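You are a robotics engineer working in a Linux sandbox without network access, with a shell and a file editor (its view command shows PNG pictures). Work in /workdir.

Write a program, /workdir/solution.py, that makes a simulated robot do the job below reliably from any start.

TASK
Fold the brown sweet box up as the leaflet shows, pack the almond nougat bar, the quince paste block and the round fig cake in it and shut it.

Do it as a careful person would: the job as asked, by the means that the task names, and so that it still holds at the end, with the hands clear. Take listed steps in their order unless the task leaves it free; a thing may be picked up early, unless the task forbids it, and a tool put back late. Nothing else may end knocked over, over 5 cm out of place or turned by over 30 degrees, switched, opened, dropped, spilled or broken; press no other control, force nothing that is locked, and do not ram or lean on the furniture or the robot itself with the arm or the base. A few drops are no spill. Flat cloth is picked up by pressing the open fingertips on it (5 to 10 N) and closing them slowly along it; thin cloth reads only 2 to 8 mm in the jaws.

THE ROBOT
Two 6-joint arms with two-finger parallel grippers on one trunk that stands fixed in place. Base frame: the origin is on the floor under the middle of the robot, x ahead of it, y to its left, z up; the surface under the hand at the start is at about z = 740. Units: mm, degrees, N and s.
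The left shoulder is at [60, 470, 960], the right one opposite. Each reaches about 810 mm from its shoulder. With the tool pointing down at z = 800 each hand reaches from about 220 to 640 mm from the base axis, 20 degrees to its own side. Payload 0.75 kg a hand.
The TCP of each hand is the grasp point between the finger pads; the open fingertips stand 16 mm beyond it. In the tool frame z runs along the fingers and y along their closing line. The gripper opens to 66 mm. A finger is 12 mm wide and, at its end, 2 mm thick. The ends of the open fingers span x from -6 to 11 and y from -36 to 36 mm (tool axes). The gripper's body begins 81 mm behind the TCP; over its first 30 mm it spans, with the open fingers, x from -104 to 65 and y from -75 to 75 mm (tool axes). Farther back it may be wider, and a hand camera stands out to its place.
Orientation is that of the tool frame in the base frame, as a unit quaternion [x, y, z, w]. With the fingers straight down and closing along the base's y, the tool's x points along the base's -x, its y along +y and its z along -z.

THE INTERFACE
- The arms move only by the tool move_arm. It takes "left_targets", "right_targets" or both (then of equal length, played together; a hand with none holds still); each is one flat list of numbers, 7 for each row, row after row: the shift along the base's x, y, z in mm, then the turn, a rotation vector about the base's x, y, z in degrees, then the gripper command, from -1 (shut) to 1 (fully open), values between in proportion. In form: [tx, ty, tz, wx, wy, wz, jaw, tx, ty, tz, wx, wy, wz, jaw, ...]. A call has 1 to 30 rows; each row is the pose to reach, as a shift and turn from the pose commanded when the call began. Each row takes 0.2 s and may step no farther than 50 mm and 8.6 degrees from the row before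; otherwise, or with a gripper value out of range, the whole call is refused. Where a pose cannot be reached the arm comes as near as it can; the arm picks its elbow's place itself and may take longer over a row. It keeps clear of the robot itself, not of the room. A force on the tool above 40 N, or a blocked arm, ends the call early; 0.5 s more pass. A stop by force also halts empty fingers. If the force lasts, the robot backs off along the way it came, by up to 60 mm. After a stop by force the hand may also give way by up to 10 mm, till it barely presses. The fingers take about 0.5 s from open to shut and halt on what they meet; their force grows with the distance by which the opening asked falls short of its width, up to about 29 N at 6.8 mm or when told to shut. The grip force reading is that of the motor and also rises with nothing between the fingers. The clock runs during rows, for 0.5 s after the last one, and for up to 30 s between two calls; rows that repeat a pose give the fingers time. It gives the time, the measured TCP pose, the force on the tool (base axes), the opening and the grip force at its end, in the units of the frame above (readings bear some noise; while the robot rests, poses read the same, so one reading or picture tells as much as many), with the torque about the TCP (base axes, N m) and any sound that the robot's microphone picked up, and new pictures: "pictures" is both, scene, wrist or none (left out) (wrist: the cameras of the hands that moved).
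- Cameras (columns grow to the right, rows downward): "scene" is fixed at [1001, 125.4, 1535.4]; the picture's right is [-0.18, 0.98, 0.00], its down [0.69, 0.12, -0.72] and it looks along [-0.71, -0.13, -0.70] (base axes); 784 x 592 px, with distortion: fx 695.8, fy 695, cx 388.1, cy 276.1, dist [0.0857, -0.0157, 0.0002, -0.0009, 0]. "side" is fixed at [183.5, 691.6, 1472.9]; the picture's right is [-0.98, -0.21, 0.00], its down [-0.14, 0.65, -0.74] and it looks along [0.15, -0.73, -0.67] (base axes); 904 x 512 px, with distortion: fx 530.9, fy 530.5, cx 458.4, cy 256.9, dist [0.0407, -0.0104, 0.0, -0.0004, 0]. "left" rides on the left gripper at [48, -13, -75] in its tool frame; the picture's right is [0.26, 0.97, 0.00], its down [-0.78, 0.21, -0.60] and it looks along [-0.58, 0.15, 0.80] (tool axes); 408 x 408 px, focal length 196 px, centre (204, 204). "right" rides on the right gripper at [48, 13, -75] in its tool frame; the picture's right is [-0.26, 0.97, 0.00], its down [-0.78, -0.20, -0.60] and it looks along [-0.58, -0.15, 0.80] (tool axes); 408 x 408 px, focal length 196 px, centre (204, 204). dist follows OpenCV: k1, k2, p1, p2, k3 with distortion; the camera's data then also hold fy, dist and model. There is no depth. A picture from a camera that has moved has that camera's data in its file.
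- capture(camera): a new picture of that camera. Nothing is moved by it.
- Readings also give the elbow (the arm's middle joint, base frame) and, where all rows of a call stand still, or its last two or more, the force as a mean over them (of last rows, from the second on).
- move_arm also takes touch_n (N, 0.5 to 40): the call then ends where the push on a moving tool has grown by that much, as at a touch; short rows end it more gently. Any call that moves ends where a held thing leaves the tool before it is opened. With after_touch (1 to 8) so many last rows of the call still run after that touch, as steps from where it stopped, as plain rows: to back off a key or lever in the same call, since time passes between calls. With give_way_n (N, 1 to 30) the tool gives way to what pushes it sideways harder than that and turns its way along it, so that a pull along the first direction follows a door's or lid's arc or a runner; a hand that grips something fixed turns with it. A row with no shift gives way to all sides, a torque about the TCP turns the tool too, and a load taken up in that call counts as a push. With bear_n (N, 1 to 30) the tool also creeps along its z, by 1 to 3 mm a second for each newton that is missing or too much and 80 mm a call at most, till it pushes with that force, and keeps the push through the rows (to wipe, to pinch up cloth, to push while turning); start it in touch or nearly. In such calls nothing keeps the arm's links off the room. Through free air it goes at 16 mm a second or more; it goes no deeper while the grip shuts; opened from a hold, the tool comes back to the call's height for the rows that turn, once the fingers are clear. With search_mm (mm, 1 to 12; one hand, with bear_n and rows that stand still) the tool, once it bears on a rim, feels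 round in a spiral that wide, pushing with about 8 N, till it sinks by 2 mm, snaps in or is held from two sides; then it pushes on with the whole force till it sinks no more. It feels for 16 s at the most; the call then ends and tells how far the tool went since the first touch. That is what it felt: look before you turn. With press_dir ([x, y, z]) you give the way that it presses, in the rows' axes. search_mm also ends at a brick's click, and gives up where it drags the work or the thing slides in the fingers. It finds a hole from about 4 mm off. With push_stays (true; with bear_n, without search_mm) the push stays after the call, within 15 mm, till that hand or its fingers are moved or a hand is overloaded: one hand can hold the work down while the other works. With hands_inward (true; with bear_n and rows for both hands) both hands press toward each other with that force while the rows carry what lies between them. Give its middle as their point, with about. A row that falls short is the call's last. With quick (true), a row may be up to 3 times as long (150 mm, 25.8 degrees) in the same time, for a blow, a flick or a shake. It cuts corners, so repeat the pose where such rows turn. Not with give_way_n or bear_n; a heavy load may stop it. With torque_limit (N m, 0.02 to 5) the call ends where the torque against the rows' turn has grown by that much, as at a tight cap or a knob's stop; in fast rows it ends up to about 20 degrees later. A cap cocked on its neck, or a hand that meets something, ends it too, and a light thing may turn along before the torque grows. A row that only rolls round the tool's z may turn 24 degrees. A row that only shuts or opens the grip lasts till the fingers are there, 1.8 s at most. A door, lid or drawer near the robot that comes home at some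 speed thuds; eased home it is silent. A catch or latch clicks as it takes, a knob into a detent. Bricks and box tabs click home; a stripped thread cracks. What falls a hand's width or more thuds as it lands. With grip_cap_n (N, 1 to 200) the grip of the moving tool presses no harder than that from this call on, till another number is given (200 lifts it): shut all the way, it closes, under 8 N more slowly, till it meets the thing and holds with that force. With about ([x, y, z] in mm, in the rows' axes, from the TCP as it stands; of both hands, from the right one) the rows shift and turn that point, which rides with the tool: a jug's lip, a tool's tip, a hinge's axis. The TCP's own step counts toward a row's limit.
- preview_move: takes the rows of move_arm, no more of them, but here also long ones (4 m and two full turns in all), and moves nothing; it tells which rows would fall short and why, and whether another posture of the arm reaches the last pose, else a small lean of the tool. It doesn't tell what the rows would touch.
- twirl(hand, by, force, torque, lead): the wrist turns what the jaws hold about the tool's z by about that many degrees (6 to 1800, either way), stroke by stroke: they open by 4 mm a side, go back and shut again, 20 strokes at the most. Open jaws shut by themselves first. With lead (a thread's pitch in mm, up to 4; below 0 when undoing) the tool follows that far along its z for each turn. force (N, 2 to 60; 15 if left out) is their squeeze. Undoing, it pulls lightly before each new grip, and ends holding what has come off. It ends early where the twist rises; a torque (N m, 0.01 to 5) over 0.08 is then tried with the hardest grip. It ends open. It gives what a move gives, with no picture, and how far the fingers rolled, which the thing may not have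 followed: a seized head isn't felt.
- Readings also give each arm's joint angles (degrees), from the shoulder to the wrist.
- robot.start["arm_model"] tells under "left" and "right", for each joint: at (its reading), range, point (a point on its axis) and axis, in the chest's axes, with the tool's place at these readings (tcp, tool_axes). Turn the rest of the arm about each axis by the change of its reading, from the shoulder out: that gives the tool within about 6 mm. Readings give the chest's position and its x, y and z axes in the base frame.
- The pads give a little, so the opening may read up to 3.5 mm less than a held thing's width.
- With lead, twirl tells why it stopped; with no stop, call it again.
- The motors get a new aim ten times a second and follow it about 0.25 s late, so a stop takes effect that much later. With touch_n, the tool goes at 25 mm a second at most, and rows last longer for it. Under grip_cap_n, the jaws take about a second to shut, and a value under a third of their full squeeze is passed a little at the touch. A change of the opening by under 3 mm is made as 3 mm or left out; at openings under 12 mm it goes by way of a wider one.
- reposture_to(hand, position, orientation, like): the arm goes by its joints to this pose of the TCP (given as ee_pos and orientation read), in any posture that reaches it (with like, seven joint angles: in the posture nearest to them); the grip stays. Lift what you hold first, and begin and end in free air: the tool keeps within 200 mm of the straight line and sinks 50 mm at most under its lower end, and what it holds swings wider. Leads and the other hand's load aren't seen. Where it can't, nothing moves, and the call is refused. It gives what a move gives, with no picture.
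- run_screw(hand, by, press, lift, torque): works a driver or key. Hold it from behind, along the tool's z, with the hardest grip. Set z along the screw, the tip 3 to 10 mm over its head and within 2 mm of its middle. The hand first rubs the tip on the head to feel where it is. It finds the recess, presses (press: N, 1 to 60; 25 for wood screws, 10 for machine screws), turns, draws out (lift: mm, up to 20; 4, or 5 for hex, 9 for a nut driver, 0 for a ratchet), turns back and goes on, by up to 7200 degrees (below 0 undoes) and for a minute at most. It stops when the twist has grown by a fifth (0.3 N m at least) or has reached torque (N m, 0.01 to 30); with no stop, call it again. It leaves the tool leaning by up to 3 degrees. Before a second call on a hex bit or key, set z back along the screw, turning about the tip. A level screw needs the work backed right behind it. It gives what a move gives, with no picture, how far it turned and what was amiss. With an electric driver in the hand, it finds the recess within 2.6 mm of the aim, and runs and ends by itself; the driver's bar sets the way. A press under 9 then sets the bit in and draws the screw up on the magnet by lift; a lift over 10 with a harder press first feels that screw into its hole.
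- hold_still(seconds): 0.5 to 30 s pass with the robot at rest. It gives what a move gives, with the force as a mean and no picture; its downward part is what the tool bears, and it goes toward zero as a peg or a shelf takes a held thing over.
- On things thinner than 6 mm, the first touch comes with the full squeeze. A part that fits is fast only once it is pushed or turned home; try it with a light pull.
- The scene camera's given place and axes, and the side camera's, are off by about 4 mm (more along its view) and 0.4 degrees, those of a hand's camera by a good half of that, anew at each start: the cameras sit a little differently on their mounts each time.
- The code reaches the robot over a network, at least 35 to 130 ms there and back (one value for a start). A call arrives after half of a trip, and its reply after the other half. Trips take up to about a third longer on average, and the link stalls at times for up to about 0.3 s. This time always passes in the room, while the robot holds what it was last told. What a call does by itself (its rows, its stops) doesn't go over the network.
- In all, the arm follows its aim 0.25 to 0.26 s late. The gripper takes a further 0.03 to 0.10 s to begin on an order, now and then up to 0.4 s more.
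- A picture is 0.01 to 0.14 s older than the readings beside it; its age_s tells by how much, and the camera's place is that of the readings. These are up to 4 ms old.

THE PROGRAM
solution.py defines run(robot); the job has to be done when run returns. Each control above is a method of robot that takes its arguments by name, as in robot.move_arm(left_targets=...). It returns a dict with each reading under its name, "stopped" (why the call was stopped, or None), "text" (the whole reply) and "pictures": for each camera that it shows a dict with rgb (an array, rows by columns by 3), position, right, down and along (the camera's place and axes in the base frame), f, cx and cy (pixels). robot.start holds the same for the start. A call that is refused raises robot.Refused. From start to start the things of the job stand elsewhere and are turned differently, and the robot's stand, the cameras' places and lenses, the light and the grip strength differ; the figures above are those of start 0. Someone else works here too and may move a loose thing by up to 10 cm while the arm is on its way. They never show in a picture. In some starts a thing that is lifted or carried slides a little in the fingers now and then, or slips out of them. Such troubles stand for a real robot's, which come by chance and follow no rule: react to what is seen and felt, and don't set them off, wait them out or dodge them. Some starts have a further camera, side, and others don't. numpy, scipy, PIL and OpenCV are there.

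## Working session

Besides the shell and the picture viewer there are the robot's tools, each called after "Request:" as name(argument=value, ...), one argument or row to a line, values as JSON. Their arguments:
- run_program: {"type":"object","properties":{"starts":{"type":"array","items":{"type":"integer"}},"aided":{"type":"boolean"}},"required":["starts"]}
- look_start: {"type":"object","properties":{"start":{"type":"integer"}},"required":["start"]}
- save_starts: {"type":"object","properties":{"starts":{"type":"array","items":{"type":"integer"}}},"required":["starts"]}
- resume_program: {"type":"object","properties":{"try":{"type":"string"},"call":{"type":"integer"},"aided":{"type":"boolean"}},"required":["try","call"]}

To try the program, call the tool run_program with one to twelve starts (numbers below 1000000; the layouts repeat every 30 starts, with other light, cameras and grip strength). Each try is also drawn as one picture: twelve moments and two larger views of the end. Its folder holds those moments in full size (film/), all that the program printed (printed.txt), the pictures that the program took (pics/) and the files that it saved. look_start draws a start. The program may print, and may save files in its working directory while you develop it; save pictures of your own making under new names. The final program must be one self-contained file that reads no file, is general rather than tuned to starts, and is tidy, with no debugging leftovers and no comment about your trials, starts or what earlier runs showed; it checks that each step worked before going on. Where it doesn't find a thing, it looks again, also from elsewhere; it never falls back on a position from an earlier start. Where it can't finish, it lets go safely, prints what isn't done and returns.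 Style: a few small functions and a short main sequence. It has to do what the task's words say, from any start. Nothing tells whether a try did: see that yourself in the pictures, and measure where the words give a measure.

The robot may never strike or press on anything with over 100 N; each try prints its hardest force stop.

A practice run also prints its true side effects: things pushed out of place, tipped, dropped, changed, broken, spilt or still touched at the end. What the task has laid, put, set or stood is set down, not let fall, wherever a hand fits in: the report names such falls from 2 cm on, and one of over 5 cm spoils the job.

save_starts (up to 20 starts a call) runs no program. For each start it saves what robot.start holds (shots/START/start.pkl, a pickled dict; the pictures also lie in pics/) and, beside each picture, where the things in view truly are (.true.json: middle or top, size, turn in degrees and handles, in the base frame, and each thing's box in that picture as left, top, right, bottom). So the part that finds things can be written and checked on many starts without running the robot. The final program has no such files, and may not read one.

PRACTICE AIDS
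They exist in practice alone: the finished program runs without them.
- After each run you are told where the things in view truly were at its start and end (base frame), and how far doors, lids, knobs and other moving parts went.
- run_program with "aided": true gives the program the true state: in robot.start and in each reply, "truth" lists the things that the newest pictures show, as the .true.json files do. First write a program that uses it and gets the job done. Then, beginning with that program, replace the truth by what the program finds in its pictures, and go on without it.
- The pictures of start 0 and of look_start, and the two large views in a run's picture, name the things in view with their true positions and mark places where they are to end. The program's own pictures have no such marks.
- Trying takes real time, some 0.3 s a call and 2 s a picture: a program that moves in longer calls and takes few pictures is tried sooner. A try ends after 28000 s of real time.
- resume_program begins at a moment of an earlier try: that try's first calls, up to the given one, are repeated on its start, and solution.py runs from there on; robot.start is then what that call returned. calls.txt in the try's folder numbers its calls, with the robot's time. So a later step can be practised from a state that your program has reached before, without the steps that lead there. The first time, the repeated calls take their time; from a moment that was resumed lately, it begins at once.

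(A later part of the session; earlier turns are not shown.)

Request:
run_program(
  starts=[214,215,219,223,224,225,226,227,228,229],
  aided=false,
)

```text
start 214: the program ran to its end; ended at 823 s after 456 calls; force stops 0; side effects: none; picture: runs/063_start214/film.png
truly, at the start (base frame, mm): brown sweet box middle [376.0, -193.0, 741.0], turned -6.0 degrees; almond nougat bar middle [474.0, -477.0, 750.0], turned 130.0 degrees; brown sweet box inside top [376.0, -191.0, 743.0], turned -6.0 degrees; quince paste block middle [321.0, -458.0, 751.0], turned 140.0 degrees; round fig cake middle [378.0, 326.0, 751.0], turned 179.0 degrees; brown sweet box left back ear middle [271.0, -59.0, 741.0], turned to 0.0 degrees (shut 90.0, open 0.0); brown sweet box left lid wing middle [294.0, 61.0, 741.0], turned to 0.0 degrees (shut 90.0, open 0.0); brown sweet box back wall middle [389.0, -71.0, 741.0], turned to -0.0 degrees (shut 90.0, open 0.0); brown sweet box lid middle [401.0, 47.0, 741.0], turned to 0.0 degrees (shut 90.0, open 0.0); brown sweet box left side middle [258.0, -181.0, 741.0], turned to 0.0 degrees (shut 90.0, open 0.0); brown sweet box inner wall middle [357.0, -375.0, 741.0], turned to -0.0 degrees (shut 90.0, open 0.0); brown sweet box wall top middle [360.0, -346.0, 741.0], turned to -0.0 degrees (shut 90.0, open 0.0); brown sweet box front wall middle [363.0, -316.0, 741.0], turned to -0.0 degrees (shut 90.0, open 0.0); brown sweet box left front ear middle [246.0, -303.0, 741.0], turned to -0.0 degrees (shut 90.0, open 0.0); brown sweet box lid flap middle [412.0, 160.0, 741.0], turned to 0.0 degrees (shut 90.0, open 0.0); brown sweet box right back ear middle [506.0, -83.0, 741.0], turned to 0.0 degrees (shut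 90.0, open 0.0)
truly, at the end (base frame, mm): brown sweet box wall top middle [359.0, -97.0, 794.0], turned to 91.1 degrees (shut 90.0, open 0.0); brown sweet box front wall middle [359.0, -101.0, 768.0], turned to 89.5 degrees (shut 90.0, open 0.0); brown sweet box back wall middle [360.0, 93.0, 768.0], turned to 88.8 degrees (shut 90.0, open 0.0); brown sweet box inner wall middle [359.0, -94.0, 768.0], turned to 89.4 degrees (shut 90.0, open 0.0); brown sweet box lid middle [360.0, 2.0, 791.0], turned to 93.2 degrees (shut 90.0, open 0.0); brown sweet box left side middle [268.0, -4.0, 768.0], turned to 89.5 degrees (shut 90.0, open 0.0); brown sweet box right lid wing middle [447.0, -1.0, 770.0], turned to 89.8 degrees (shut 90.0, open 0.0); brown sweet box right side middle [451.0, -4.0, 768.0], turned to 89.7 degrees (shut 90.0, open 0.0); sweet box leaflet middle [687.0, -154.0, 873.0], turned -105.0 degrees
truly, parts that move: brown sweet box left back ear turns from 90 (shut) to 0 (open) degrees: 0 at the start, -47.5 to 148.4 on the way, 89.5 at the end; brown sweet box left lid wing turns from 90 (shut) to 0 (open) degrees: 0 at the start, 0 to 160.1 on the way, 93.5 at the end; brown sweet box back wall turns from 90 (shut) to 0 (open) degrees: -0 at the start, -0.8 to 90.5 on the way, 88.8 at the end; brown sweet box lid turns from 90 (shut) to 0 (open) degrees: 0 at the start, -1.1 to 93.2 on the way, 93.2 at the end; brown sweet box left side turns from 90 (shut) to 0 (open) degrees: 0 at the start, 0 to 151.7 on the way, 89.5 at the end; brown sweet box inner wall turns from 90 (shut) to 0 (open) degrees: -0 at the start, -0 to 111.3 on the way, 89.4 at the end; brown sweet box wall top turns from 90 (shut) to 0 (open) degrees: -0 at the start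, -0 to 97 on the way, 91.1 at the end; brown sweet box front wall turns from 90 (shut) to 0 (open) degrees: -0 at the start, -0.8 to 93.4 on the way, 89.5 at the end
The box is folded, packed and shut.

start 215: the program ran to its end; ended at 935 s after 481 calls; force stops 0; side effects: none; picture: runs/063_start215/film.png
truly, at the start (base frame, mm): brown sweet box middle [413.0, -74.0, 741.0], turned 30.0 degrees; almond nougat bar middle [388.0, -320.0, 750.0], turned 37.0 degrees; brown sweet box inside top [413.0, -72.0, 743.0], turned 30.0 degrees; quince paste block middle [673.0, -253.0, 751.0], turned 159.0 degrees; round fig cake middle [394.0, 382.0, 751.0], turned 34.0 degrees; brown sweet box back wall middle [351.0, 33.0, 741.0], turned to -0.0 degrees (shut 90.0, open 0.0); brown sweet box lid middle [291.0, 134.0, 741.0], turned to -0.0 degrees (shut 90.0, open 0.0); brown sweet box left front ear middle [374.0, -239.0, 741.0], turned to -0.0 degrees (shut 90.0, open 0.0); brown sweet box right back ear middle [453.0, 92.0, 741.0], turned to 0.0 degrees (shut 90.0, open 0.0); brown sweet box right lid wing middle [382.0, 192.0, 741.0], turned to 0.0 degrees (shut 90.0, open 0.0); brown sweet box left lid wing middle [196.0, 83.0, 741.0], turned to 0.0 degrees (shut 90.0, open 0.0); brown sweet box left back ear middle [250.0, -28.0, 741.0], turned to 0.0 degrees (shut 90.0, open 0.0); brown sweet box front wall middle [476.0, -180.0, 741.0], turned to -0.0 degrees (shut 90.0, open 0.0); brown sweet box wall top middle [491.0, -206.0, 741.0], turned to -0.0 degrees (shut 90.0, open 0.0); brown sweet box left side middle [312.0, -134.0, 741.0], turned to 0.0 degrees (shut 90.0, open 0.0); brown sweet box inner wall middle [506.0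, -231.0, 741.0], turned to -0.0 degrees (shut 90.0, open 0.0)
truly, at the end (base frame, mm): brown sweet box middle [377.0, 5.0, 741.0], turned -1.0 degrees; brown sweet box wall top middle [375.0, -89.0, 794.0], turned to 91.4 degrees (shut 90.0, open 0.0); brown sweet box back wall middle [379.0, 102.0, 768.0], turned to 88.5 degrees (shut 90.0, open 0.0); brown sweet box front wall middle [375.0, -92.0, 768.0], turned to 89.5 degrees (shut 90.0, open 0.0); brown sweet box inner wall middle [375.0, -86.0, 768.0], turned to 89.0 degrees (shut 90.0, open 0.0); brown sweet box lid flap middle [375.0, -81.0, 767.0], turned to 85.3 degrees (shut 90.0, open 0.0); brown sweet box lid middle [377.0, 11.0, 792.0], turned to 93.3 degrees (shut 90.0, open 0.0); brown sweet box left lid wing middle [291.0, 10.0, 771.0], turned to 93.8 degrees (shut 90.0, open 0.0); brown sweet box left side middle [285.0, 7.0, 768.0], turned to 89.5 degrees (shut 90.0, open 0.0); brown sweet box right lid wing middle [464.0, 6.0, 771.0], turned to 90.9 degrees (shut 90.0, open 0.0); brown sweet box right side middle [469.0, 2.0, 768.0], turned to 89.7 degrees (shut 90.0, open 0.0)
truly, parts that move: brown sweet box back wall turns from 90 (shut) to 0 (open) degrees: -0 at the start, -0.2 to 90.5 on the way, 88.5 at the end; brown sweet box lid turns from 90 (shut) to 0 (open) degrees: -0 at the start, -0.2 to 93.3 on the way, 93.3 at the end; brown sweet box left front ear turns from 90 (shut) to 0 (open) degrees: -0 at the start, -62 to 135.1 on the way, 89.6 at the end; brown sweet box right back ear turns from 90 (shut) to 0 (open) degrees: 0 at the start, -71.1 to 148.4 on the way, 89.5 at the end; brown sweet box right lid wing turns from 90 (shut) to 0 (open) degrees: 0 at the start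, 0 to 156.3 on the way, 90.9 at the end; brown sweet box left lid wing turns from 90 (shut) to 0 (open) degrees: 0 at the start, 0 to 160.4 on the way, 93.8 at the end; brown sweet box left back ear turns from 90 (shut) to 0 (open) degrees: 0 at the start, -62 to 147.6 on the way, 89.5 at the end; brown sweet box front wall turns from 90 (shut) to 0 (open) degrees: -0 at the start, -0 to 94 on the way, 89.5 at the end
The box is folded, packed and shut.

start 219: the program ran to its end; ended at 909 s after 477 calls; force stops 0; side effects: none; picture: runs/063_start219/film.png
truly, at the start (base frame, mm): brown sweet box middle [445.0, 35.0, 741.0], turned 155.0 degrees; almond nougat bar middle [319.0, -450.0, 750.0], turned 106.0 degrees; brown sweet box inside top [444.0, 33.0, 743.0], turned 155.0 degrees; quince paste block middle [468.0, -480.0, 751.0], turned -117.0 degrees; round fig cake middle [516.0, 361.0, 751.0], turned -169.0 degrees; brown sweet box right side middle [337.0, 84.0, 741.0], turned to 0.0 degrees (shut 90.0, open 0.0); brown sweet box right front ear middle [389.0, 195.0, 741.0], turned to -0.0 degrees (shut 90.0, open 0.0); brown sweet box right back ear middle [286.0, -27.0, 741.0], turned to 0.0 degrees (shut 90.0, open 0.0); brown sweet box front wall middle [496.0, 146.0, 741.0], turned to -0.0 degrees (shut 90.0, open 0.0); brown sweet box back wall middle [393.0, -77.0, 741.0], turned to -0.0 degrees (shut 90.0, open 0.0); brown sweet box wall top middle [509.0, 174.0, 741.0], turned to -0.0 degrees (shut 90.0, open 0.0); brown sweet box lid middle [343.0, -184.0, 741.0], turned to 0.0 degrees (shut 90.0, open 0.0); brown sweet box lid flap middle [296.0, -287.0, 741.0], turned to 0.0 degrees (shut 90.0, open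 0.0); brown sweet box left lid wing middle [440.0, -233.0, 741.0], turned to 0.0 degrees (shut 90.0, open 0.0); brown sweet box inner wall middle [521.0, 200.0, 741.0], turned to -0.0 degrees (shut 90.0, open 0.0); brown sweet box right lid wing middle [244.0, -142.0, 741.0], turned to 0.0 degrees (shut 90.0, open 0.0)
truly, at the end (base frame, mm): brown sweet box inside top [359.0, -1.0, 743.0], turned -180.0 degrees; brown sweet box wall top middle [359.0, 94.0, 794.0], turned to 91.0 degrees (shut 90.0, open 0.0); brown sweet box back wall middle [360.0, -97.0, 768.0], turned to 88.1 degrees (shut 90.0, open 0.0); brown sweet box front wall middle [359.0, 97.0, 768.0], turned to 89.5 degrees (shut 90.0, open 0.0); brown sweet box inner wall middle [359.0, 90.0, 768.0], turned to 89.3 degrees (shut 90.0, open 0.0); brown sweet box lid flap middle [359.0, 86.0, 766.0], turned to 84.8 degrees (shut 90.0, open 0.0); brown sweet box lid middle [359.0, -6.0, 791.0], turned to 93.8 degrees (shut 90.0, open 0.0); brown sweet box right lid wing middle [274.0, -4.0, 770.0], turned to 93.9 degrees (shut 90.0, open 0.0); brown sweet box right side middle [268.0, 0.0, 768.0], turned to 89.9 degrees (shut 90.0, open 0.0); brown sweet box left lid wing middle [446.0, -3.0, 770.0], turned to 90.1 degrees (shut 90.0, open 0.0); sweet box leaflet middle [723.0, -209.0, 873.0], turned -95.0 degrees; brown sweet box left side middle [451.0, 1.0, 768.0], turned to 89.6 degrees (shut 90.0, open 0.0)
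truly, parts that move: brown sweet box right side turns from 90 (shut) to 0 (open) degrees: 0 at the start, 0 to 153.5 on the way, 89.9 at the end; brown sweet box right front ear turns from 90 (shut) to 0 (open) degrees: -0 at the start, -54.2 to 134.6 on the way, 89.6 at the end; brown sweet box right back ear turns from 90 (shut) to 0 (open) degrees: 0 at the start, -54.1 to 152.9 on the way, 89.5 at the end; brown sweet box front wall turns from 90 (shut) to 0 (open) degrees: -0 at the start, -0.9 to 93 on the way, 89.5 at the end; brown sweet box back wall turns from 90 (shut) to 0 (open) degrees: -0 at the start, -0.6 to 90.5 on the way, 88.1 at the end; brown sweet box wall top turns from 90 (shut) to 0 (open) degrees: -0 at the start, -0 to 97.1 on the way, 91 at the end; brown sweet box lid turns from 90 (shut) to 0 (open) degrees: 0 at the start, -0.9 to 93.8 on the way, 93.8 at the end; brown sweet box lid flap turns from 90 (shut) to 0 (open) degrees: 0 at the start, 0 to 116.4 on the way, 84.8 at the end
The box is folded, packed and shut.

start 223: the program ran to its end; ended at 839 s after 450 calls; force stops 0; side effects: none; picture: runs/063_start223/film.png
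truly, at the start (base frame, mm): brown sweet box middle [416.0, -107.0, 741.0], turned 4.0 degrees; almond nougat bar middle [281.0, -367.0, 750.0], turned 142.0 degrees; brown sweet box inside top [416.0, -105.0, 743.0], turned 4.0 degrees; quince paste block middle [426.0, -416.0, 751.0], turned 15.0 degrees; round fig cake middle [516.0, 389.0, 751.0], turned -10.0 degrees; brown sweet box back wall middle [408.0, 16.0, 741.0], turned to -0.0 degrees (shut 90.0, open 0.0); brown sweet box lid middle [400.0, 134.0, 741.0], turned to 0.0 degrees (shut 90.0, open 0.0); brown sweet box left back ear middle [290.0, 7.0, 741.0], turned to 0.0 degrees (shut 90.0, open 0.0); brown sweet box left lid wing middle [292.0, 130.0, 741.0], turned to 0.0 degrees (shut 90.0, open 0.0); brown sweet box inner wall middle [428.0, -289.0, 741.0], turned to -0.0 degrees (shut 90.0, open 0.0); brown sweet box right lid wing middle [508.0, 144.0, 741.0], turned to 0.0 degrees (shut 90.0, open 0.0); brown sweet box wall top middle [426.0, -260.0, 741.0], turned to -0.0 degrees (shut 90.0, open 0.0); brown sweet box right back ear middle [526.0, 23.0, 741.0], turned to 0.0 degrees (shut 90.0, open 0.0); brown sweet box lid flap middle [393.0, 247.0, 741.0], turned to 0.0 degrees (shut 90.0, open 0.0); brown sweet box front wall middle [425.0, -230.0, 741.0], turned to -0.0 degrees (shut 90.0, open 0.0); brown sweet box left side middle [298.0, -115.0, 741.0], turned to 0.0 degrees (shut 90.0, open 0.0)
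truly, at the end (base frame, mm): brown sweet box wall top middle [373.0, -103.0, 794.0], turned to 91.8 degrees (shut 90.0, open 0.0); brown sweet box inner wall middle [373.0, -100.0, 768.0], turned to 88.6 degrees (shut 90.0, open 0.0); brown sweet box back wall middle [372.0, 88.0, 768.0], turned to 87.7 degrees (shut 90.0, open 0.0); sweet box leaflet middle [702.0, -226.0, 873.0], turned -98.0 degrees; brown sweet box lid middle [372.0, -2.0, 792.0], turned to 94.1 degrees (shut 90.0, open 0.0); brown sweet box left side middle [281.0, -10.0, 768.0], turned to 89.6 degrees (shut 90.0, open 0.0); brown sweet box left lid wing middle [286.0, -6.0, 771.0], turned to 91.5 degrees (shut 90.0, open 0.0); brown sweet box right side middle [464.0, -9.0, 768.0], turned to 89.6 degrees (shut 90.0, open 0.0)
truly, parts that move: brown sweet box back wall turns from 90 (shut) to 0 (open) degrees: -0 at the start, -0.2 to 90.5 on the way, 87.7 at the end; brown sweet box lid turns from 90 (shut) to 0 (open) degrees: 0 at the start, -1 to 94.1 on the way, 94.1 at the end; brown sweet box left back ear turns from 90 (shut) to 0 (open) degrees: 0 at the start, -55.1 to 148.2 on the way, 89.5 at the end; brown sweet box left lid wing turns from 90 (shut) to 0 (open) degrees: 0 at the start, 0 to 157 on the way, 91.5 at the end; brown sweet box inner wall turns from 90 (shut) to 0 (open) degrees: -0 at the start, -0 to 111.2 on the way, 88.6 at the end; brown sweet box right lid wing turns from 90 (shut) to 0 (open) degrees: 0 at the start, 0 to 159 on the way, 92.2 at the end; brown sweet box wall top turns from 90 (shut) to 0 (open) degrees: -0 at the start, -0.1 to 96.2 on the way, 91.8 at the end; brown sweet box right back ear turns from 90 (shut) to 0 (open) degrees: 0 at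 the start, -71 to 148.5 on the way, 89.5 at the end
The box is folded, packed and shut.

start 224: the program ran to its end; ended at 918 s after 486 calls; force stops 0; side effects: none; picture: runs/063_start224/film.png
truly, at the start (base frame, mm): brown sweet box middle [473.0, -37.0, 741.0], turned 5.0 degrees; almond nougat bar middle [507.0, -387.0, 750.0], turned 5.0 degrees; brown sweet box inside top [473.0, -35.0, 743.0], turned 5.0 degrees; quince paste block middle [490.0, -277.0, 751.0], turned 175.0 degrees; round fig cake middle [459.0, 424.0, 751.0], turned -123.0 degrees; brown sweet box left back ear middle [344.0, 74.0, 741.0], turned to 0.0 degrees (shut 90.0, open 0.0); brown sweet box left side middle [355.0, -48.0, 741.0], turned to 0.0 degrees (shut 90.0, open 0.0); brown sweet box back wall middle [462.0, 86.0, 741.0], turned to -0.0 degrees (shut 90.0, open 0.0); brown sweet box left lid wing middle [344.0, 197.0, 741.0], turned to 0.0 degrees (shut 90.0, open 0.0); brown sweet box lid middle [451.0, 203.0, 741.0], turned to 0.0 degrees (shut 90.0, open 0.0); brown sweet box left front ear middle [367.0, -170.0, 741.0], turned to -0.0 degrees (shut 90.0, open 0.0); brown sweet box wall top middle [487.0, -190.0, 741.0], turned to -0.0 degrees (shut 90.0, open 0.0); brown sweet box front wall middle [484.0, -160.0, 741.0], turned to -0.0 degrees (shut 90.0, open 0.0); brown sweet box inner wall middle [489.0, -219.0, 741.0], turned to -0.0 degrees (shut 90.0, open 0.0); brown sweet box right back ear middle [580.0, 96.0, 741.0], turned to 0.0 degrees (shut 90.0, open 0.0); brown sweet box right side middle [591.0, -26.0, 741.0], turned to 0.0 degrees (shut 90.0, open 0.0)
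truly, at the end (base frame, mm): brown sweet box middle [356.0, -4.0, 741.0], turned 0.0 degrees; brown sweet box wall top middle [356.0, -97.0, 794.0], turned to 90.5 degrees (shut 90.0, open 0.0); brown sweet box back wall middle [356.0, 93.0, 768.0], turned to 88.9 degrees (shut 90.0, open 0.0); brown sweet box inner wall middle [356.0, -94.0, 768.0], turned to 89.9 degrees (shut 90.0, open 0.0); brown sweet box lid middle [356.0, 2.0, 791.0], turned to 93.1 degrees (shut 90.0, open 0.0); brown sweet box left side middle [264.0, -4.0, 768.0], turned to 89.5 degrees (shut 90.0, open 0.0); brown sweet box right side middle [447.0, -4.0, 768.0], turned to 90.3 degrees (shut 90.0, open 0.0)
truly, parts that move: brown sweet box left back ear turns from 90 (shut) to 0 (open) degrees: 0 at the start, -60.3 to 147.9 on the way, 89.5 at the end; brown sweet box left side turns from 90 (shut) to 0 (open) degrees: 0 at the start, 0 to 155.4 on the way, 89.5 at the end; brown sweet box back wall turns from 90 (shut) to 0 (open) degrees: -0 at the start, -0.5 to 90.5 on the way, 88.9 at the end; brown sweet box left lid wing turns from 90 (shut) to 0 (open) degrees: 0 at the start, 0 to 160.1 on the way, 93.6 at the end; brown sweet box lid turns from 90 (shut) to 0 (open) degrees: 0 at the start, -1.4 to 93.1 on the way, 93.1 at the end; brown sweet box left front ear turns from 90 (shut) to 0 (open) degrees: -0 at the start, -60.3 to 136.2 on the way, 89.6 at the end; brown sweet box wall top turns from 90 (shut) to 0 (open) degrees: -0 at the start, -0.1 to 97.1 on the way, 90.5 at the end; brown sweet box front wall turns from 90 (shut) to 0 (open) degrees: -0 at the start, -0.1 to 90.9 on the way, 89.5 at the end
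The box is folded, packed and shut.

start 225: the program ran to its end; ended at 866 s after 449 calls; force stops 0; side effects: none; picture: runs/063_start225/film.png
truly, at the start (base frame, mm): brown sweet box middle [432.0, -50.0, 741.0], turned 25.0 degrees; almond nougat bar middle [422.0, -521.0, 750.0], turned 8.0 degrees; brown sweet box inside top [431.0, -48.0, 743.0], turned 25.0 degrees; quince paste block middle [643.0, -291.0, 751.0], turned 7.0 degrees; round fig cake middle [301.0, 453.0, 751.0], turned 123.0 degrees; brown sweet box back wall middle [380.0, 62.0, 741.0], turned to -0.0 degrees (shut 90.0, open 0.0); brown sweet box left back ear middle [273.0, 11.0, 741.0], turned to 0.0 degrees (shut 90.0, open 0.0); brown sweet box lid middle [329.0, 168.0, 741.0], turned to 0.0 degrees (shut 90.0, open 0.0); brown sweet box left front ear middle [378.0, -211.0, 741.0], turned to -0.0 degrees (shut 90.0, open 0.0); brown sweet box right back ear middle [487.0, 111.0, 741.0], turned to 0.0 degrees (shut 90.0, open 0.0); brown sweet box left lid wing middle [230.0, 126.0, 741.0], turned to 0.0 degrees (shut 90.0, open 0.0); brown sweet box left side middle [325.0, -100.0, 741.0], turned to 0.0 degrees (shut 90.0, open 0.0); brown sweet box right lid wing middle [425.0, 218.0, 741.0], turned to 0.0 degrees (shut 90.0, open 0.0); brown sweet box right side middle [539.0, 0.0, 741.0], turned to 0.0 degrees (shut 90.0, open 0.0); brown sweet box wall top middle [497.0, -188.0, 741.0], turned to -0.0 degrees (shut 90.0, open 0.0); brown sweet box inner wall middle [510.0, -215.0, 741.0], turned to -0.0 degrees (shut 90.0, open 0.0)
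truly, at the end (base frame, mm): brown sweet box wall top middle [371.0, -93.0, 794.0], turned to 90.6 degrees (shut 90.0, open 0.0); brown sweet box back wall middle [379.0, 97.0, 768.0], turned to 89.2 degrees (shut 90.0, open 0.0); brown sweet box front wall middle [371.0, -96.0, 768.0], turned to 89.5 degrees (shut 90.0, open 0.0); brown sweet box inner wall middle [371.0, -90.0, 768.0], turned to 89.8 degrees (shut 90.0, open 0.0); brown sweet box lid flap middle [372.0, -86.0, 767.0], turned to 86.1 degrees (shut 90.0, open 0.0); brown sweet box lid middle [375.0, 6.0, 792.0], turned to 92.6 degrees (shut 90.0, open 0.0); brown sweet box left lid wing middle [290.0, 7.0, 771.0], turned to 94.6 degrees (shut 90.0, open 0.0); brown sweet box left side middle [283.0, 4.0, 768.0], turned to 89.4 degrees (shut 90.0, open 0.0); brown sweet box right lid wing middle [461.0, 0.0, 771.0], turned to 93.0 degrees (shut 90.0, open 0.0); brown sweet box right side middle [466.0, -3.0, 768.0], turned to 90.0 degrees (shut 90.0, open 0.0)
truly, parts that move: brown sweet box back wall turns from 90 (shut) to 0 (open) degrees: -0 at the start, -0.6 to 90.5 on the way, 89.2 at the end; brown sweet box left back ear turns from 90 (shut) to 0 (open) degrees: 0 at the start, -64.3 to 147.5 on the way, 89.6 at the end; brown sweet box lid turns from 90 (shut) to 0 (open) degrees: 0 at the start, -0.4 to 92.6 on the way, 92.6 at the end; brown sweet box left front ear turns from 90 (shut) to 0 (open) degrees: -0 at the start, -64.3 to 137.7 on the way, 89.6 at the end; brown sweet box right back ear turns from 90 (shut) to 0 (open) degrees: 0 at the start, -72.3 to 149 on the way, 89.6 at the end; brown sweet box left lid wing turns from 90 (shut) to 0 (open) degrees: 0 at the start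, 0 to 161.7 on the way, 94.6 at the end; brown sweet box left side turns from 90 (shut) to 0 (open) degrees: 0 at the start, 0 to 156.6 on the way, 89.4 at the end; brown sweet box right lid wing turns from 90 (shut) to 0 (open) degrees: 0 at the start, 0 to 159.6 on the way, 93 at the end
The box is folded, packed and shut.

start 226: the program ran to its end; ended at 901 s after 481 calls; force stops 0; side effects: none; picture: runs/063_start226/film.png
truly, at the start (base frame, mm): brown sweet box middle [312.0, -122.0, 741.0], turned 17.0 degrees; almond nougat bar middle [267.0, -412.0, 750.0], turned 131.0 degrees; brown sweet box inside top [311.0, -121.0, 743.0], turned 17.0 degrees; quince paste block middle [306.0, -543.0, 751.0], turned -88.0 degrees; round fig cake middle [437.0, 283.0, 751.0], turned 31.0 degrees; brown sweet box back wall middle [276.0, -4.0, 741.0], turned to -0.0 degrees (shut 90.0, open 0.0); brown sweet box right back ear middle [390.0, 29.0, 741.0], turned to 0.0 degrees (shut 90.0, open 0.0); brown sweet box left back ear middle [163.0, -39.0, 741.0], turned to 0.0 degrees (shut 90.0, open 0.0); brown sweet box lid middle [243.0, 109.0, 741.0], turned to -0.0 degrees (shut 90.0, open 0.0); brown sweet box right side middle [425.0, -89.0, 741.0], turned to 0.0 degrees (shut 90.0, open 0.0); brown sweet box left side middle [198.0, -156.0, 741.0], turned to 0.0 degrees (shut 90.0, open 0.0); brown sweet box right lid wing middle [345.0, 143.0, 741.0], turned to 0.0 degrees (shut 90.0, open 0.0); brown sweet box left lid wing middle [138.0, 81.0, 741.0], turned to 0.0 degrees (shut 90.0, open 0.0); brown sweet box front wall middle [347.0, -241.0, 741.0], turned to -0.0 degrees (shut 90.0, open 0.0); brown sweet box inner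 wall middle [364.0, -297.0, 741.0], turned to -0.0 degrees (shut 90.0, open 0.0); brown sweet box right front ear middle [460.0, -206.0, 741.0], turned to -0.0 degrees (shut 90.0, open 0.0)
truly, at the end (base frame, mm): brown sweet box wall top middle [360.0, -98.0, 794.0], turned to 91.5 degrees (shut 90.0, open 0.0); brown sweet box front wall middle [360.0, -101.0, 768.0], turned to 89.5 degrees (shut 90.0, open 0.0); brown sweet box inner wall middle [360.0, -94.0, 768.0], turned to 88.9 degrees (shut 90.0, open 0.0); brown sweet box back wall middle [360.0, 94.0, 768.0], turned to 88.0 degrees (shut 90.0, open 0.0); brown sweet box left back ear middle [297.0, 89.0, 768.0], turned to 89.5 degrees (shut 90.0, open 0.0); brown sweet box right back ear middle [422.0, 90.0, 768.0], turned to 89.5 degrees (shut 90.0, open 0.0); brown sweet box lid middle [360.0, 3.0, 792.0], turned to 93.5 degrees (shut 90.0, open 0.0); brown sweet box left side middle [268.0, -4.0, 768.0], turned to 89.5 degrees (shut 90.0, open 0.0); brown sweet box left lid wing middle [274.0, 0.0, 771.0], turned to 92.8 degrees (shut 90.0, open 0.0); brown sweet box right side middle [452.0, -4.0, 768.0], turned to 89.7 degrees (shut 90.0, open 0.0); brown sweet box right lid wing middle [446.0, 0.0, 771.0], turned to 93.1 degrees (shut 90.0, open 0.0)
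truly, parts that move: brown sweet box back wall turns from 90 (shut) to 0 (open) degrees: -0 at the start, -0.3 to 90.5 on the way, 88 at the end; brown sweet box right back ear turns from 90 (shut) to 0 (open) degrees: 0 at the start, -70.9 to 148.8 on the way, 89.5 at the end; brown sweet box left back ear turns from 90 (shut) to 0 (open) degrees: 0 at the start, -52.6 to 147.3 on the way, 89.5 at the end; brown sweet box lid turns from 90 (shut) to 0 (open) degrees: -0 at the start, -1 to 93.5 on the way, 93.5 at the end; brown sweet box right side turns from 90 (shut) to 0 (open) degrees: 0 at the start, 0 to 158.7 on the way, 89.7 at the end; brown sweet box left side turns from 90 (shut) to 0 (open) degrees: 0 at the start, 0 to 153.1 on the way, 89.5 at the end; brown sweet box right lid wing turns from 90 (shut) to 0 (open) degrees: 0 at the start, 0 to 160.1 on the way, 93.1 at the end; brown sweet box left lid wing turns from 90 (shut) to 0 (open) degrees: 0 at the start, 0 to 159.3 on the way, 92.8 at the end
The box is folded, packed and shut.

start 227: the program ran to its end; ended at 878 s after 483 calls; force stops 0; side effects: none; picture: runs/063_start227/film.png
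truly, at the start (base frame, mm): brown sweet box middle [440.0, -121.0, 741.0], turned -8.0 degrees; almond nougat bar middle [538.0, -437.0, 750.0], turned 111.0 degrees; brown sweet box inside top [440.0, -120.0, 743.0], turned -8.0 degrees; quince paste block middle [650.0, -253.0, 751.0], turned 44.0 degrees; round fig cake middle [446.0, 368.0, 751.0], turned 61.0 degrees; brown sweet box front wall middle [422.0, -243.0, 741.0], turned to -0.0 degrees (shut 90.0, open 0.0); brown sweet box wall top middle [418.0, -273.0, 741.0], turned to -0.0 degrees (shut 90.0, open 0.0); brown sweet box left back ear middle [342.0, 17.0, 741.0], turned to 0.0 degrees (shut 90.0, open 0.0); brown sweet box inner wall middle [413.0, -302.0, 741.0], turned to -0.0 degrees (shut 90.0, open 0.0); brown sweet box left front ear middle [305.0, -225.0, 741.0], turned to -0.0 degrees (shut 90.0, open 0.0); brown sweet box left lid wing middle [370.0, 137.0, 741.0], turned to 0.0 degrees (shut 90.0, open 0.0); brown sweet box back wall middle [458.0, 1.0, 741.0], turned to -0.0 degrees (shut 90.0, open 0.0); brown sweet box right front ear middle [539.0, -260.0, 741.0], turned to -0.0 degrees (shut 90.0, open 0.0); brown sweet box lid middle [476.0, 117.0, 741.0], turned to 0.0 degrees (shut 90.0, open 0.0); brown sweet box left side middle [323.0, -104.0, 741.0], turned to 0.0 degrees (shut 90.0, open 0.0); brown sweet box right side middle [557.0, -139.0, 741.0], turned to 0.0 degrees (shut 90.0, open 0.0)
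truly, at the end (base frame, mm): brown sweet box wall top middle [364.0, -95.0, 795.0], turned to 90.4 degrees (shut 90.0, open 0.0); brown sweet box front wall middle [364.0, -98.0, 768.0], turned to 89.5 degrees (shut 90.0, open 0.0); brown sweet box back wall middle [362.0, 96.0, 768.0], turned to 87.8 degrees (shut 90.0, open 0.0); brown sweet box inner wall middle [364.0, -92.0, 768.0], turned to 89.9 degrees (shut 90.0, open 0.0); brown sweet box right back ear middle [424.0, 93.0, 768.0], turned to 89.5 degrees (shut 90.0, open 0.0); brown sweet box lid middle [363.0, 6.0, 792.0], turned to 93.6 degrees (shut 90.0, open 0.0); brown sweet box left lid wing middle [276.0, 2.0, 771.0], turned to 91.3 degrees (shut 90.0, open 0.0); brown sweet box left side middle [271.0, -2.0, 768.0], turned to 89.5 degrees (shut 90.0, open 0.0); brown sweet box right lid wing middle [449.0, 4.0, 771.0], turned to 91.5 degrees (shut 90.0, open 0.0); brown sweet box right side middle [455.0, 0.0, 768.0], turned to 89.5 degrees (shut 90.0, open 0.0)
truly, parts that move: brown sweet box front wall turns from 90 (shut) to 0 (open) degrees: -0 at the start, -0 to 92.3 on the way, 89.5 at the end; brown sweet box wall top turns from 90 (shut) to 0 (open) degrees: -0 at the start, -0 to 96.4 on the way, 90.4 at the end; brown sweet box left back ear turns from 90 (shut) to 0 (open) degrees: 0 at the start, -44.4 to 148.9 on the way, 89.5 at the end; brown sweet box inner wall turns from 90 (shut) to 0 (open) degrees: -0 at the start, -0 to 110.9 on the way, 89.9 at the end; brown sweet box left front ear turns from 90 (shut) to 0 (open) degrees: -0 at the start, -44.4 to 133.3 on the way, 89.6 at the end; brown sweet box left lid wing turns from 90 (shut) to 0 (open) degrees: 0 at the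 start, 0 to 157 on the way, 91.3 at the end; brown sweet box back wall turns from 90 (shut) to 0 (open) degrees: -0 at the start, -0.7 to 90.5 on the way, 87.8 at the end; brown sweet box right front ear turns from 90 (shut) to 0 (open) degrees: -0 at the start, -70.7 to 142 on the way, 89.6 at the end
The box is folded, packed and shut.

start 228: the program ran to its end; ended at 951 s after 511 calls; force stops 0; side effects: none; picture: runs/063_start228/film.png
truly, at the start (base frame, mm): brown sweet box middle [427.0, -81.0, 741.0], turned 3.0 degrees; almond nougat bar middle [337.0, -318.0, 750.0], turned 160.0 degrees; brown sweet box inside top [427.0, -79.0, 743.0], turned 3.0 degrees; quince paste block middle [574.0, -385.0, 751.0], turned 12.0 degrees; round fig cake middle [484.0, 400.0, 751.0], turned 89.0 degrees; brown sweet box inner wall middle [438.0, -263.0, 741.0], turned to -0.0 degrees (shut 90.0, open 0.0); brown sweet box wall top middle [437.0, -234.0, 741.0], turned to -0.0 degrees (shut 90.0, open 0.0); brown sweet box front wall middle [435.0, -204.0, 741.0], turned to -0.0 degrees (shut 90.0, open 0.0); brown sweet box left back ear middle [302.0, 34.0, 741.0], turned to 0.0 degrees (shut 90.0, open 0.0); brown sweet box back wall middle [420.0, 42.0, 741.0], turned to -0.0 degrees (shut 90.0, open 0.0); brown sweet box left front ear middle [317.0, -210.0, 741.0], turned to -0.0 degrees (shut 90.0, open 0.0); brown sweet box left lid wing middle [305.0, 157.0, 741.0], turned to 0.0 degrees (shut 90.0, open 0.0); brown sweet box lid middle [413.0, 160.0, 741.0], turned to 0.0 degrees (shut 90.0, open 0.0); brown sweet box right front ear middle [552.0, -196.0, 741.0], turned to -0.0 degrees (shut 90.0, open 0.0); brown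 sweet box left side middle [309.0, -88.0, 741.0], turned to 0.0 degrees (shut 90.0, open 0.0); brown sweet box right back ear middle [538.0, 49.0, 741.0], turned to 0.0 degrees (shut 90.0, open 0.0)
truly, at the end (base frame, mm): brown sweet box wall top middle [368.0, -99.0, 794.0], turned to 91.8 degrees (shut 90.0, open 0.0); brown sweet box front wall middle [368.0, -102.0, 768.0], turned to 89.5 degrees (shut 90.0, open 0.0); brown sweet box inner wall middle [368.0, -95.0, 768.0], turned to 88.2 degrees (shut 90.0, open 0.0); brown sweet box back wall middle [371.0, 93.0, 768.0], turned to 87.7 degrees (shut 90.0, open 0.0); brown sweet box lid flap middle [368.0, -91.0, 767.0], turned to 85.1 degrees (shut 90.0, open 0.0); brown sweet box lid middle [370.0, 2.0, 792.0], turned to 93.9 degrees (shut 90.0, open 0.0); brown sweet box left lid wing middle [284.0, 1.0, 771.0], turned to 92.3 degrees (shut 90.0, open 0.0); brown sweet box left side middle [278.0, -4.0, 768.0], turned to 89.9 degrees (shut 90.0, open 0.0); brown sweet box right side middle [461.0, -7.0, 768.0], turned to 90.0 degrees (shut 90.0, open 0.0)
truly, parts that move: brown sweet box inner wall turns from 90 (shut) to 0 (open) degrees: -0 at the start, -0 to 109.6 on the way, 88.2 at the end; brown sweet box wall top turns from 90 (shut) to 0 (open) degrees: -0 at the start, -0.1 to 96.5 on the way, 91.8 at the end; brown sweet box front wall turns from 90 (shut) to 0 (open) degrees: -0 at the start, -0.7 to 91.2 on the way, 89.5 at the end; brown sweet box left back ear turns from 90 (shut) to 0 (open) degrees: 0 at the start, -53.7 to 153.9 on the way, 89.5 at the end; brown sweet box back wall turns from 90 (shut) to 0 (open) degrees: -0 at the start, -0.2 to 90.5 on the way, 87.7 at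 the end; brown sweet box left front ear turns from 90 (shut) to 0 (open) degrees: -0 at the start, -53.7 to 135.7 on the way, 89.6 at the end; brown sweet box left lid wing turns from 90 (shut) to 0 (open) degrees: 0 at the start, 0 to 158.5 on the way, 92.3 at the end; brown sweet box lid turns from 90 (shut) to 0 (open) degrees: 0 at the start, -1.9 to 93.9 on the way, 93.9 at the end
While setting the round fig cake aside: stopped in row 8 (left hand): the held thing left the tool; the commanded pose is now the measured one.
The box is folded, packed and shut.

start 229: the program ran to its end; ended at 854 s after 449 calls; force stops 0; side effects: none; picture: runs/063_start229/film.png
truly, at the start (base frame, mm): brown sweet box middle [404.0, -196.0, 741.0], turned -3.0 degrees; almond nougat bar middle [308.0, -535.0, 750.0], turned -124.0 degrees; brown sweet box inside top [404.0, -194.0, 743.0], turned -3.0 degrees; quince paste block middle [447.0, -585.0, 751.0], turned -19.0 degrees; round fig cake middle [399.0, 275.0, 751.0], turned 48.0 degrees; brown sweet box left back ear middle [292.0, -68.0, 741.0], turned to 0.0 degrees (shut 90.0, open 0.0); brown sweet box left lid wing middle [307.0, 54.0, 741.0], turned to 0.0 degrees (shut 90.0, open 0.0); brown sweet box back wall middle [409.0, -72.0, 741.0], turned to -0.0 degrees (shut 90.0, open 0.0); brown sweet box left side middle [286.0, -190.0, 741.0], turned to 0.0 degrees (shut 90.0, open 0.0); brown sweet box lid middle [415.0, 45.0, 741.0], turned to 0.0 degrees (shut 90.0, open 0.0); brown sweet box inner wall middle [395.0, -378.0, 741.0], turned to -0.0 degrees (shut 90.0, open 0.0); brown sweet box lid flap middle [420.0, 159.0, 741.0], turned to 0.0 degrees (shut 90.0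, open 0.0); brown sweet box wall top middle [396.0, -349.0, 741.0], turned to -0.0 degrees (shut 90.0, open 0.0); brown sweet box right back ear middle [527.0, -79.0, 741.0], turned to 0.0 degrees (shut 90.0, open 0.0); brown sweet box right lid wing middle [523.0, 44.0, 741.0], turned to 0.0 degrees (shut 90.0, open 0.0); brown sweet box front wall middle [398.0, -319.0, 741.0], turned to -0.0 degrees (shut 90.0, open 0.0)
truly, at the end (base frame, mm): brown sweet box wall top middle [367.0, -96.0, 794.0], turned to 90.7 degrees (shut 90.0, open 0.0); brown sweet box front wall middle [367.0, -99.0, 768.0], turned to 89.5 degrees (shut 90.0, open 0.0); brown sweet box back wall middle [371.0, 95.0, 768.0], turned to 87.7 degrees (shut 90.0, open 0.0); brown sweet box inner wall middle [368.0, -92.0, 768.0], turned to 89.5 degrees (shut 90.0, open 0.0); sweet box leaflet middle [720.0, -313.0, 873.0], turned -84.0 degrees; brown sweet box lid middle [369.0, 5.0, 792.0], turned to 93.8 degrees (shut 90.0, open 0.0); brown sweet box left lid wing middle [284.0, 4.0, 771.0], turned to 93.1 degrees (shut 90.0, open 0.0); brown sweet box left side middle [278.0, 0.0, 768.0], turned to 89.8 degrees (shut 90.0, open 0.0); brown sweet box right side middle [461.0, -4.0, 768.0], turned to 89.7 degrees (shut 90.0, open 0.0)
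truly, parts that move: brown sweet box left back ear turns from 90 (shut) to 0 (open) degrees: 0 at the start, -59.8 to 149.2 on the way, 89.5 at the end; brown sweet box left lid wing turns from 90 (shut) to 0 (open) degrees: 0 at the start, 0 to 159.4 on the way, 93.1 at the end; brown sweet box back wall turns from 90 (shut) to 0 (open) degrees: -0 at the start, -0.1 to 90.5 on the way, 87.7 at the end; brown sweet box left side turns from 90 (shut) to 0 (open) degrees: 0 at the start, 0 to 155.2 on the way, 89.8 at the end; brown sweet box lid turns from 90 (shut) to 0 (open) degrees: 0 at the start, -1.4 to 94 on the way, 93.8 at the end; brown sweet box inner wall turns from 90 (shut) to 0 (open) degrees: -0 at the start, -0 to 111.5 on the way, 89.5 at the end; brown sweet box lid flap turns from 90 (shut) to 0 (open) degrees: 0 at the start, 0 to 119.4 on the way, 84.9 at the end; brown sweet box wall top turns from 90 (shut) to 0 (open) degrees: -0 at the start, -0 to 96.5 on the way, 90.7 at the end
The box is folded, packed and shut.
```

```bash
cd /workdir && ls runs/063_start214 runs/063_start214/film; ls runs/063_start214/pics | tail -30; ls runs/063_start214/pics | wc -l
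```

```text
runs/063_start214:
calls.txt
film
film.png
pics
printed.txt
solution.py

runs/063_start214/film:
00_0s.png
01_46s.png
02_127s.png
03_223s.png
04_315s.png
05_392s.png
06_518s.png
07_574s.png
08_645s.png
09_686s.png
10_761s.png
11_823s.png
438_right.json
438_right.png
444_scene.json
444_scene.png
445_side.json
445_side.png
446_right.json
446_right.png
452_right.json
452_right.png
454_scene.json
454_scene.png
455_side.json
455_side.png
456_left.json
456_left.png
457_right.json
457_right.png
464_scene.json
464_scene.png
465_side.json
465_side.png
477_scene.json
477_scene.png
478_side.json
478_side.png
479_left.json
479_left.png
480_right.json
480_right.png
396
```

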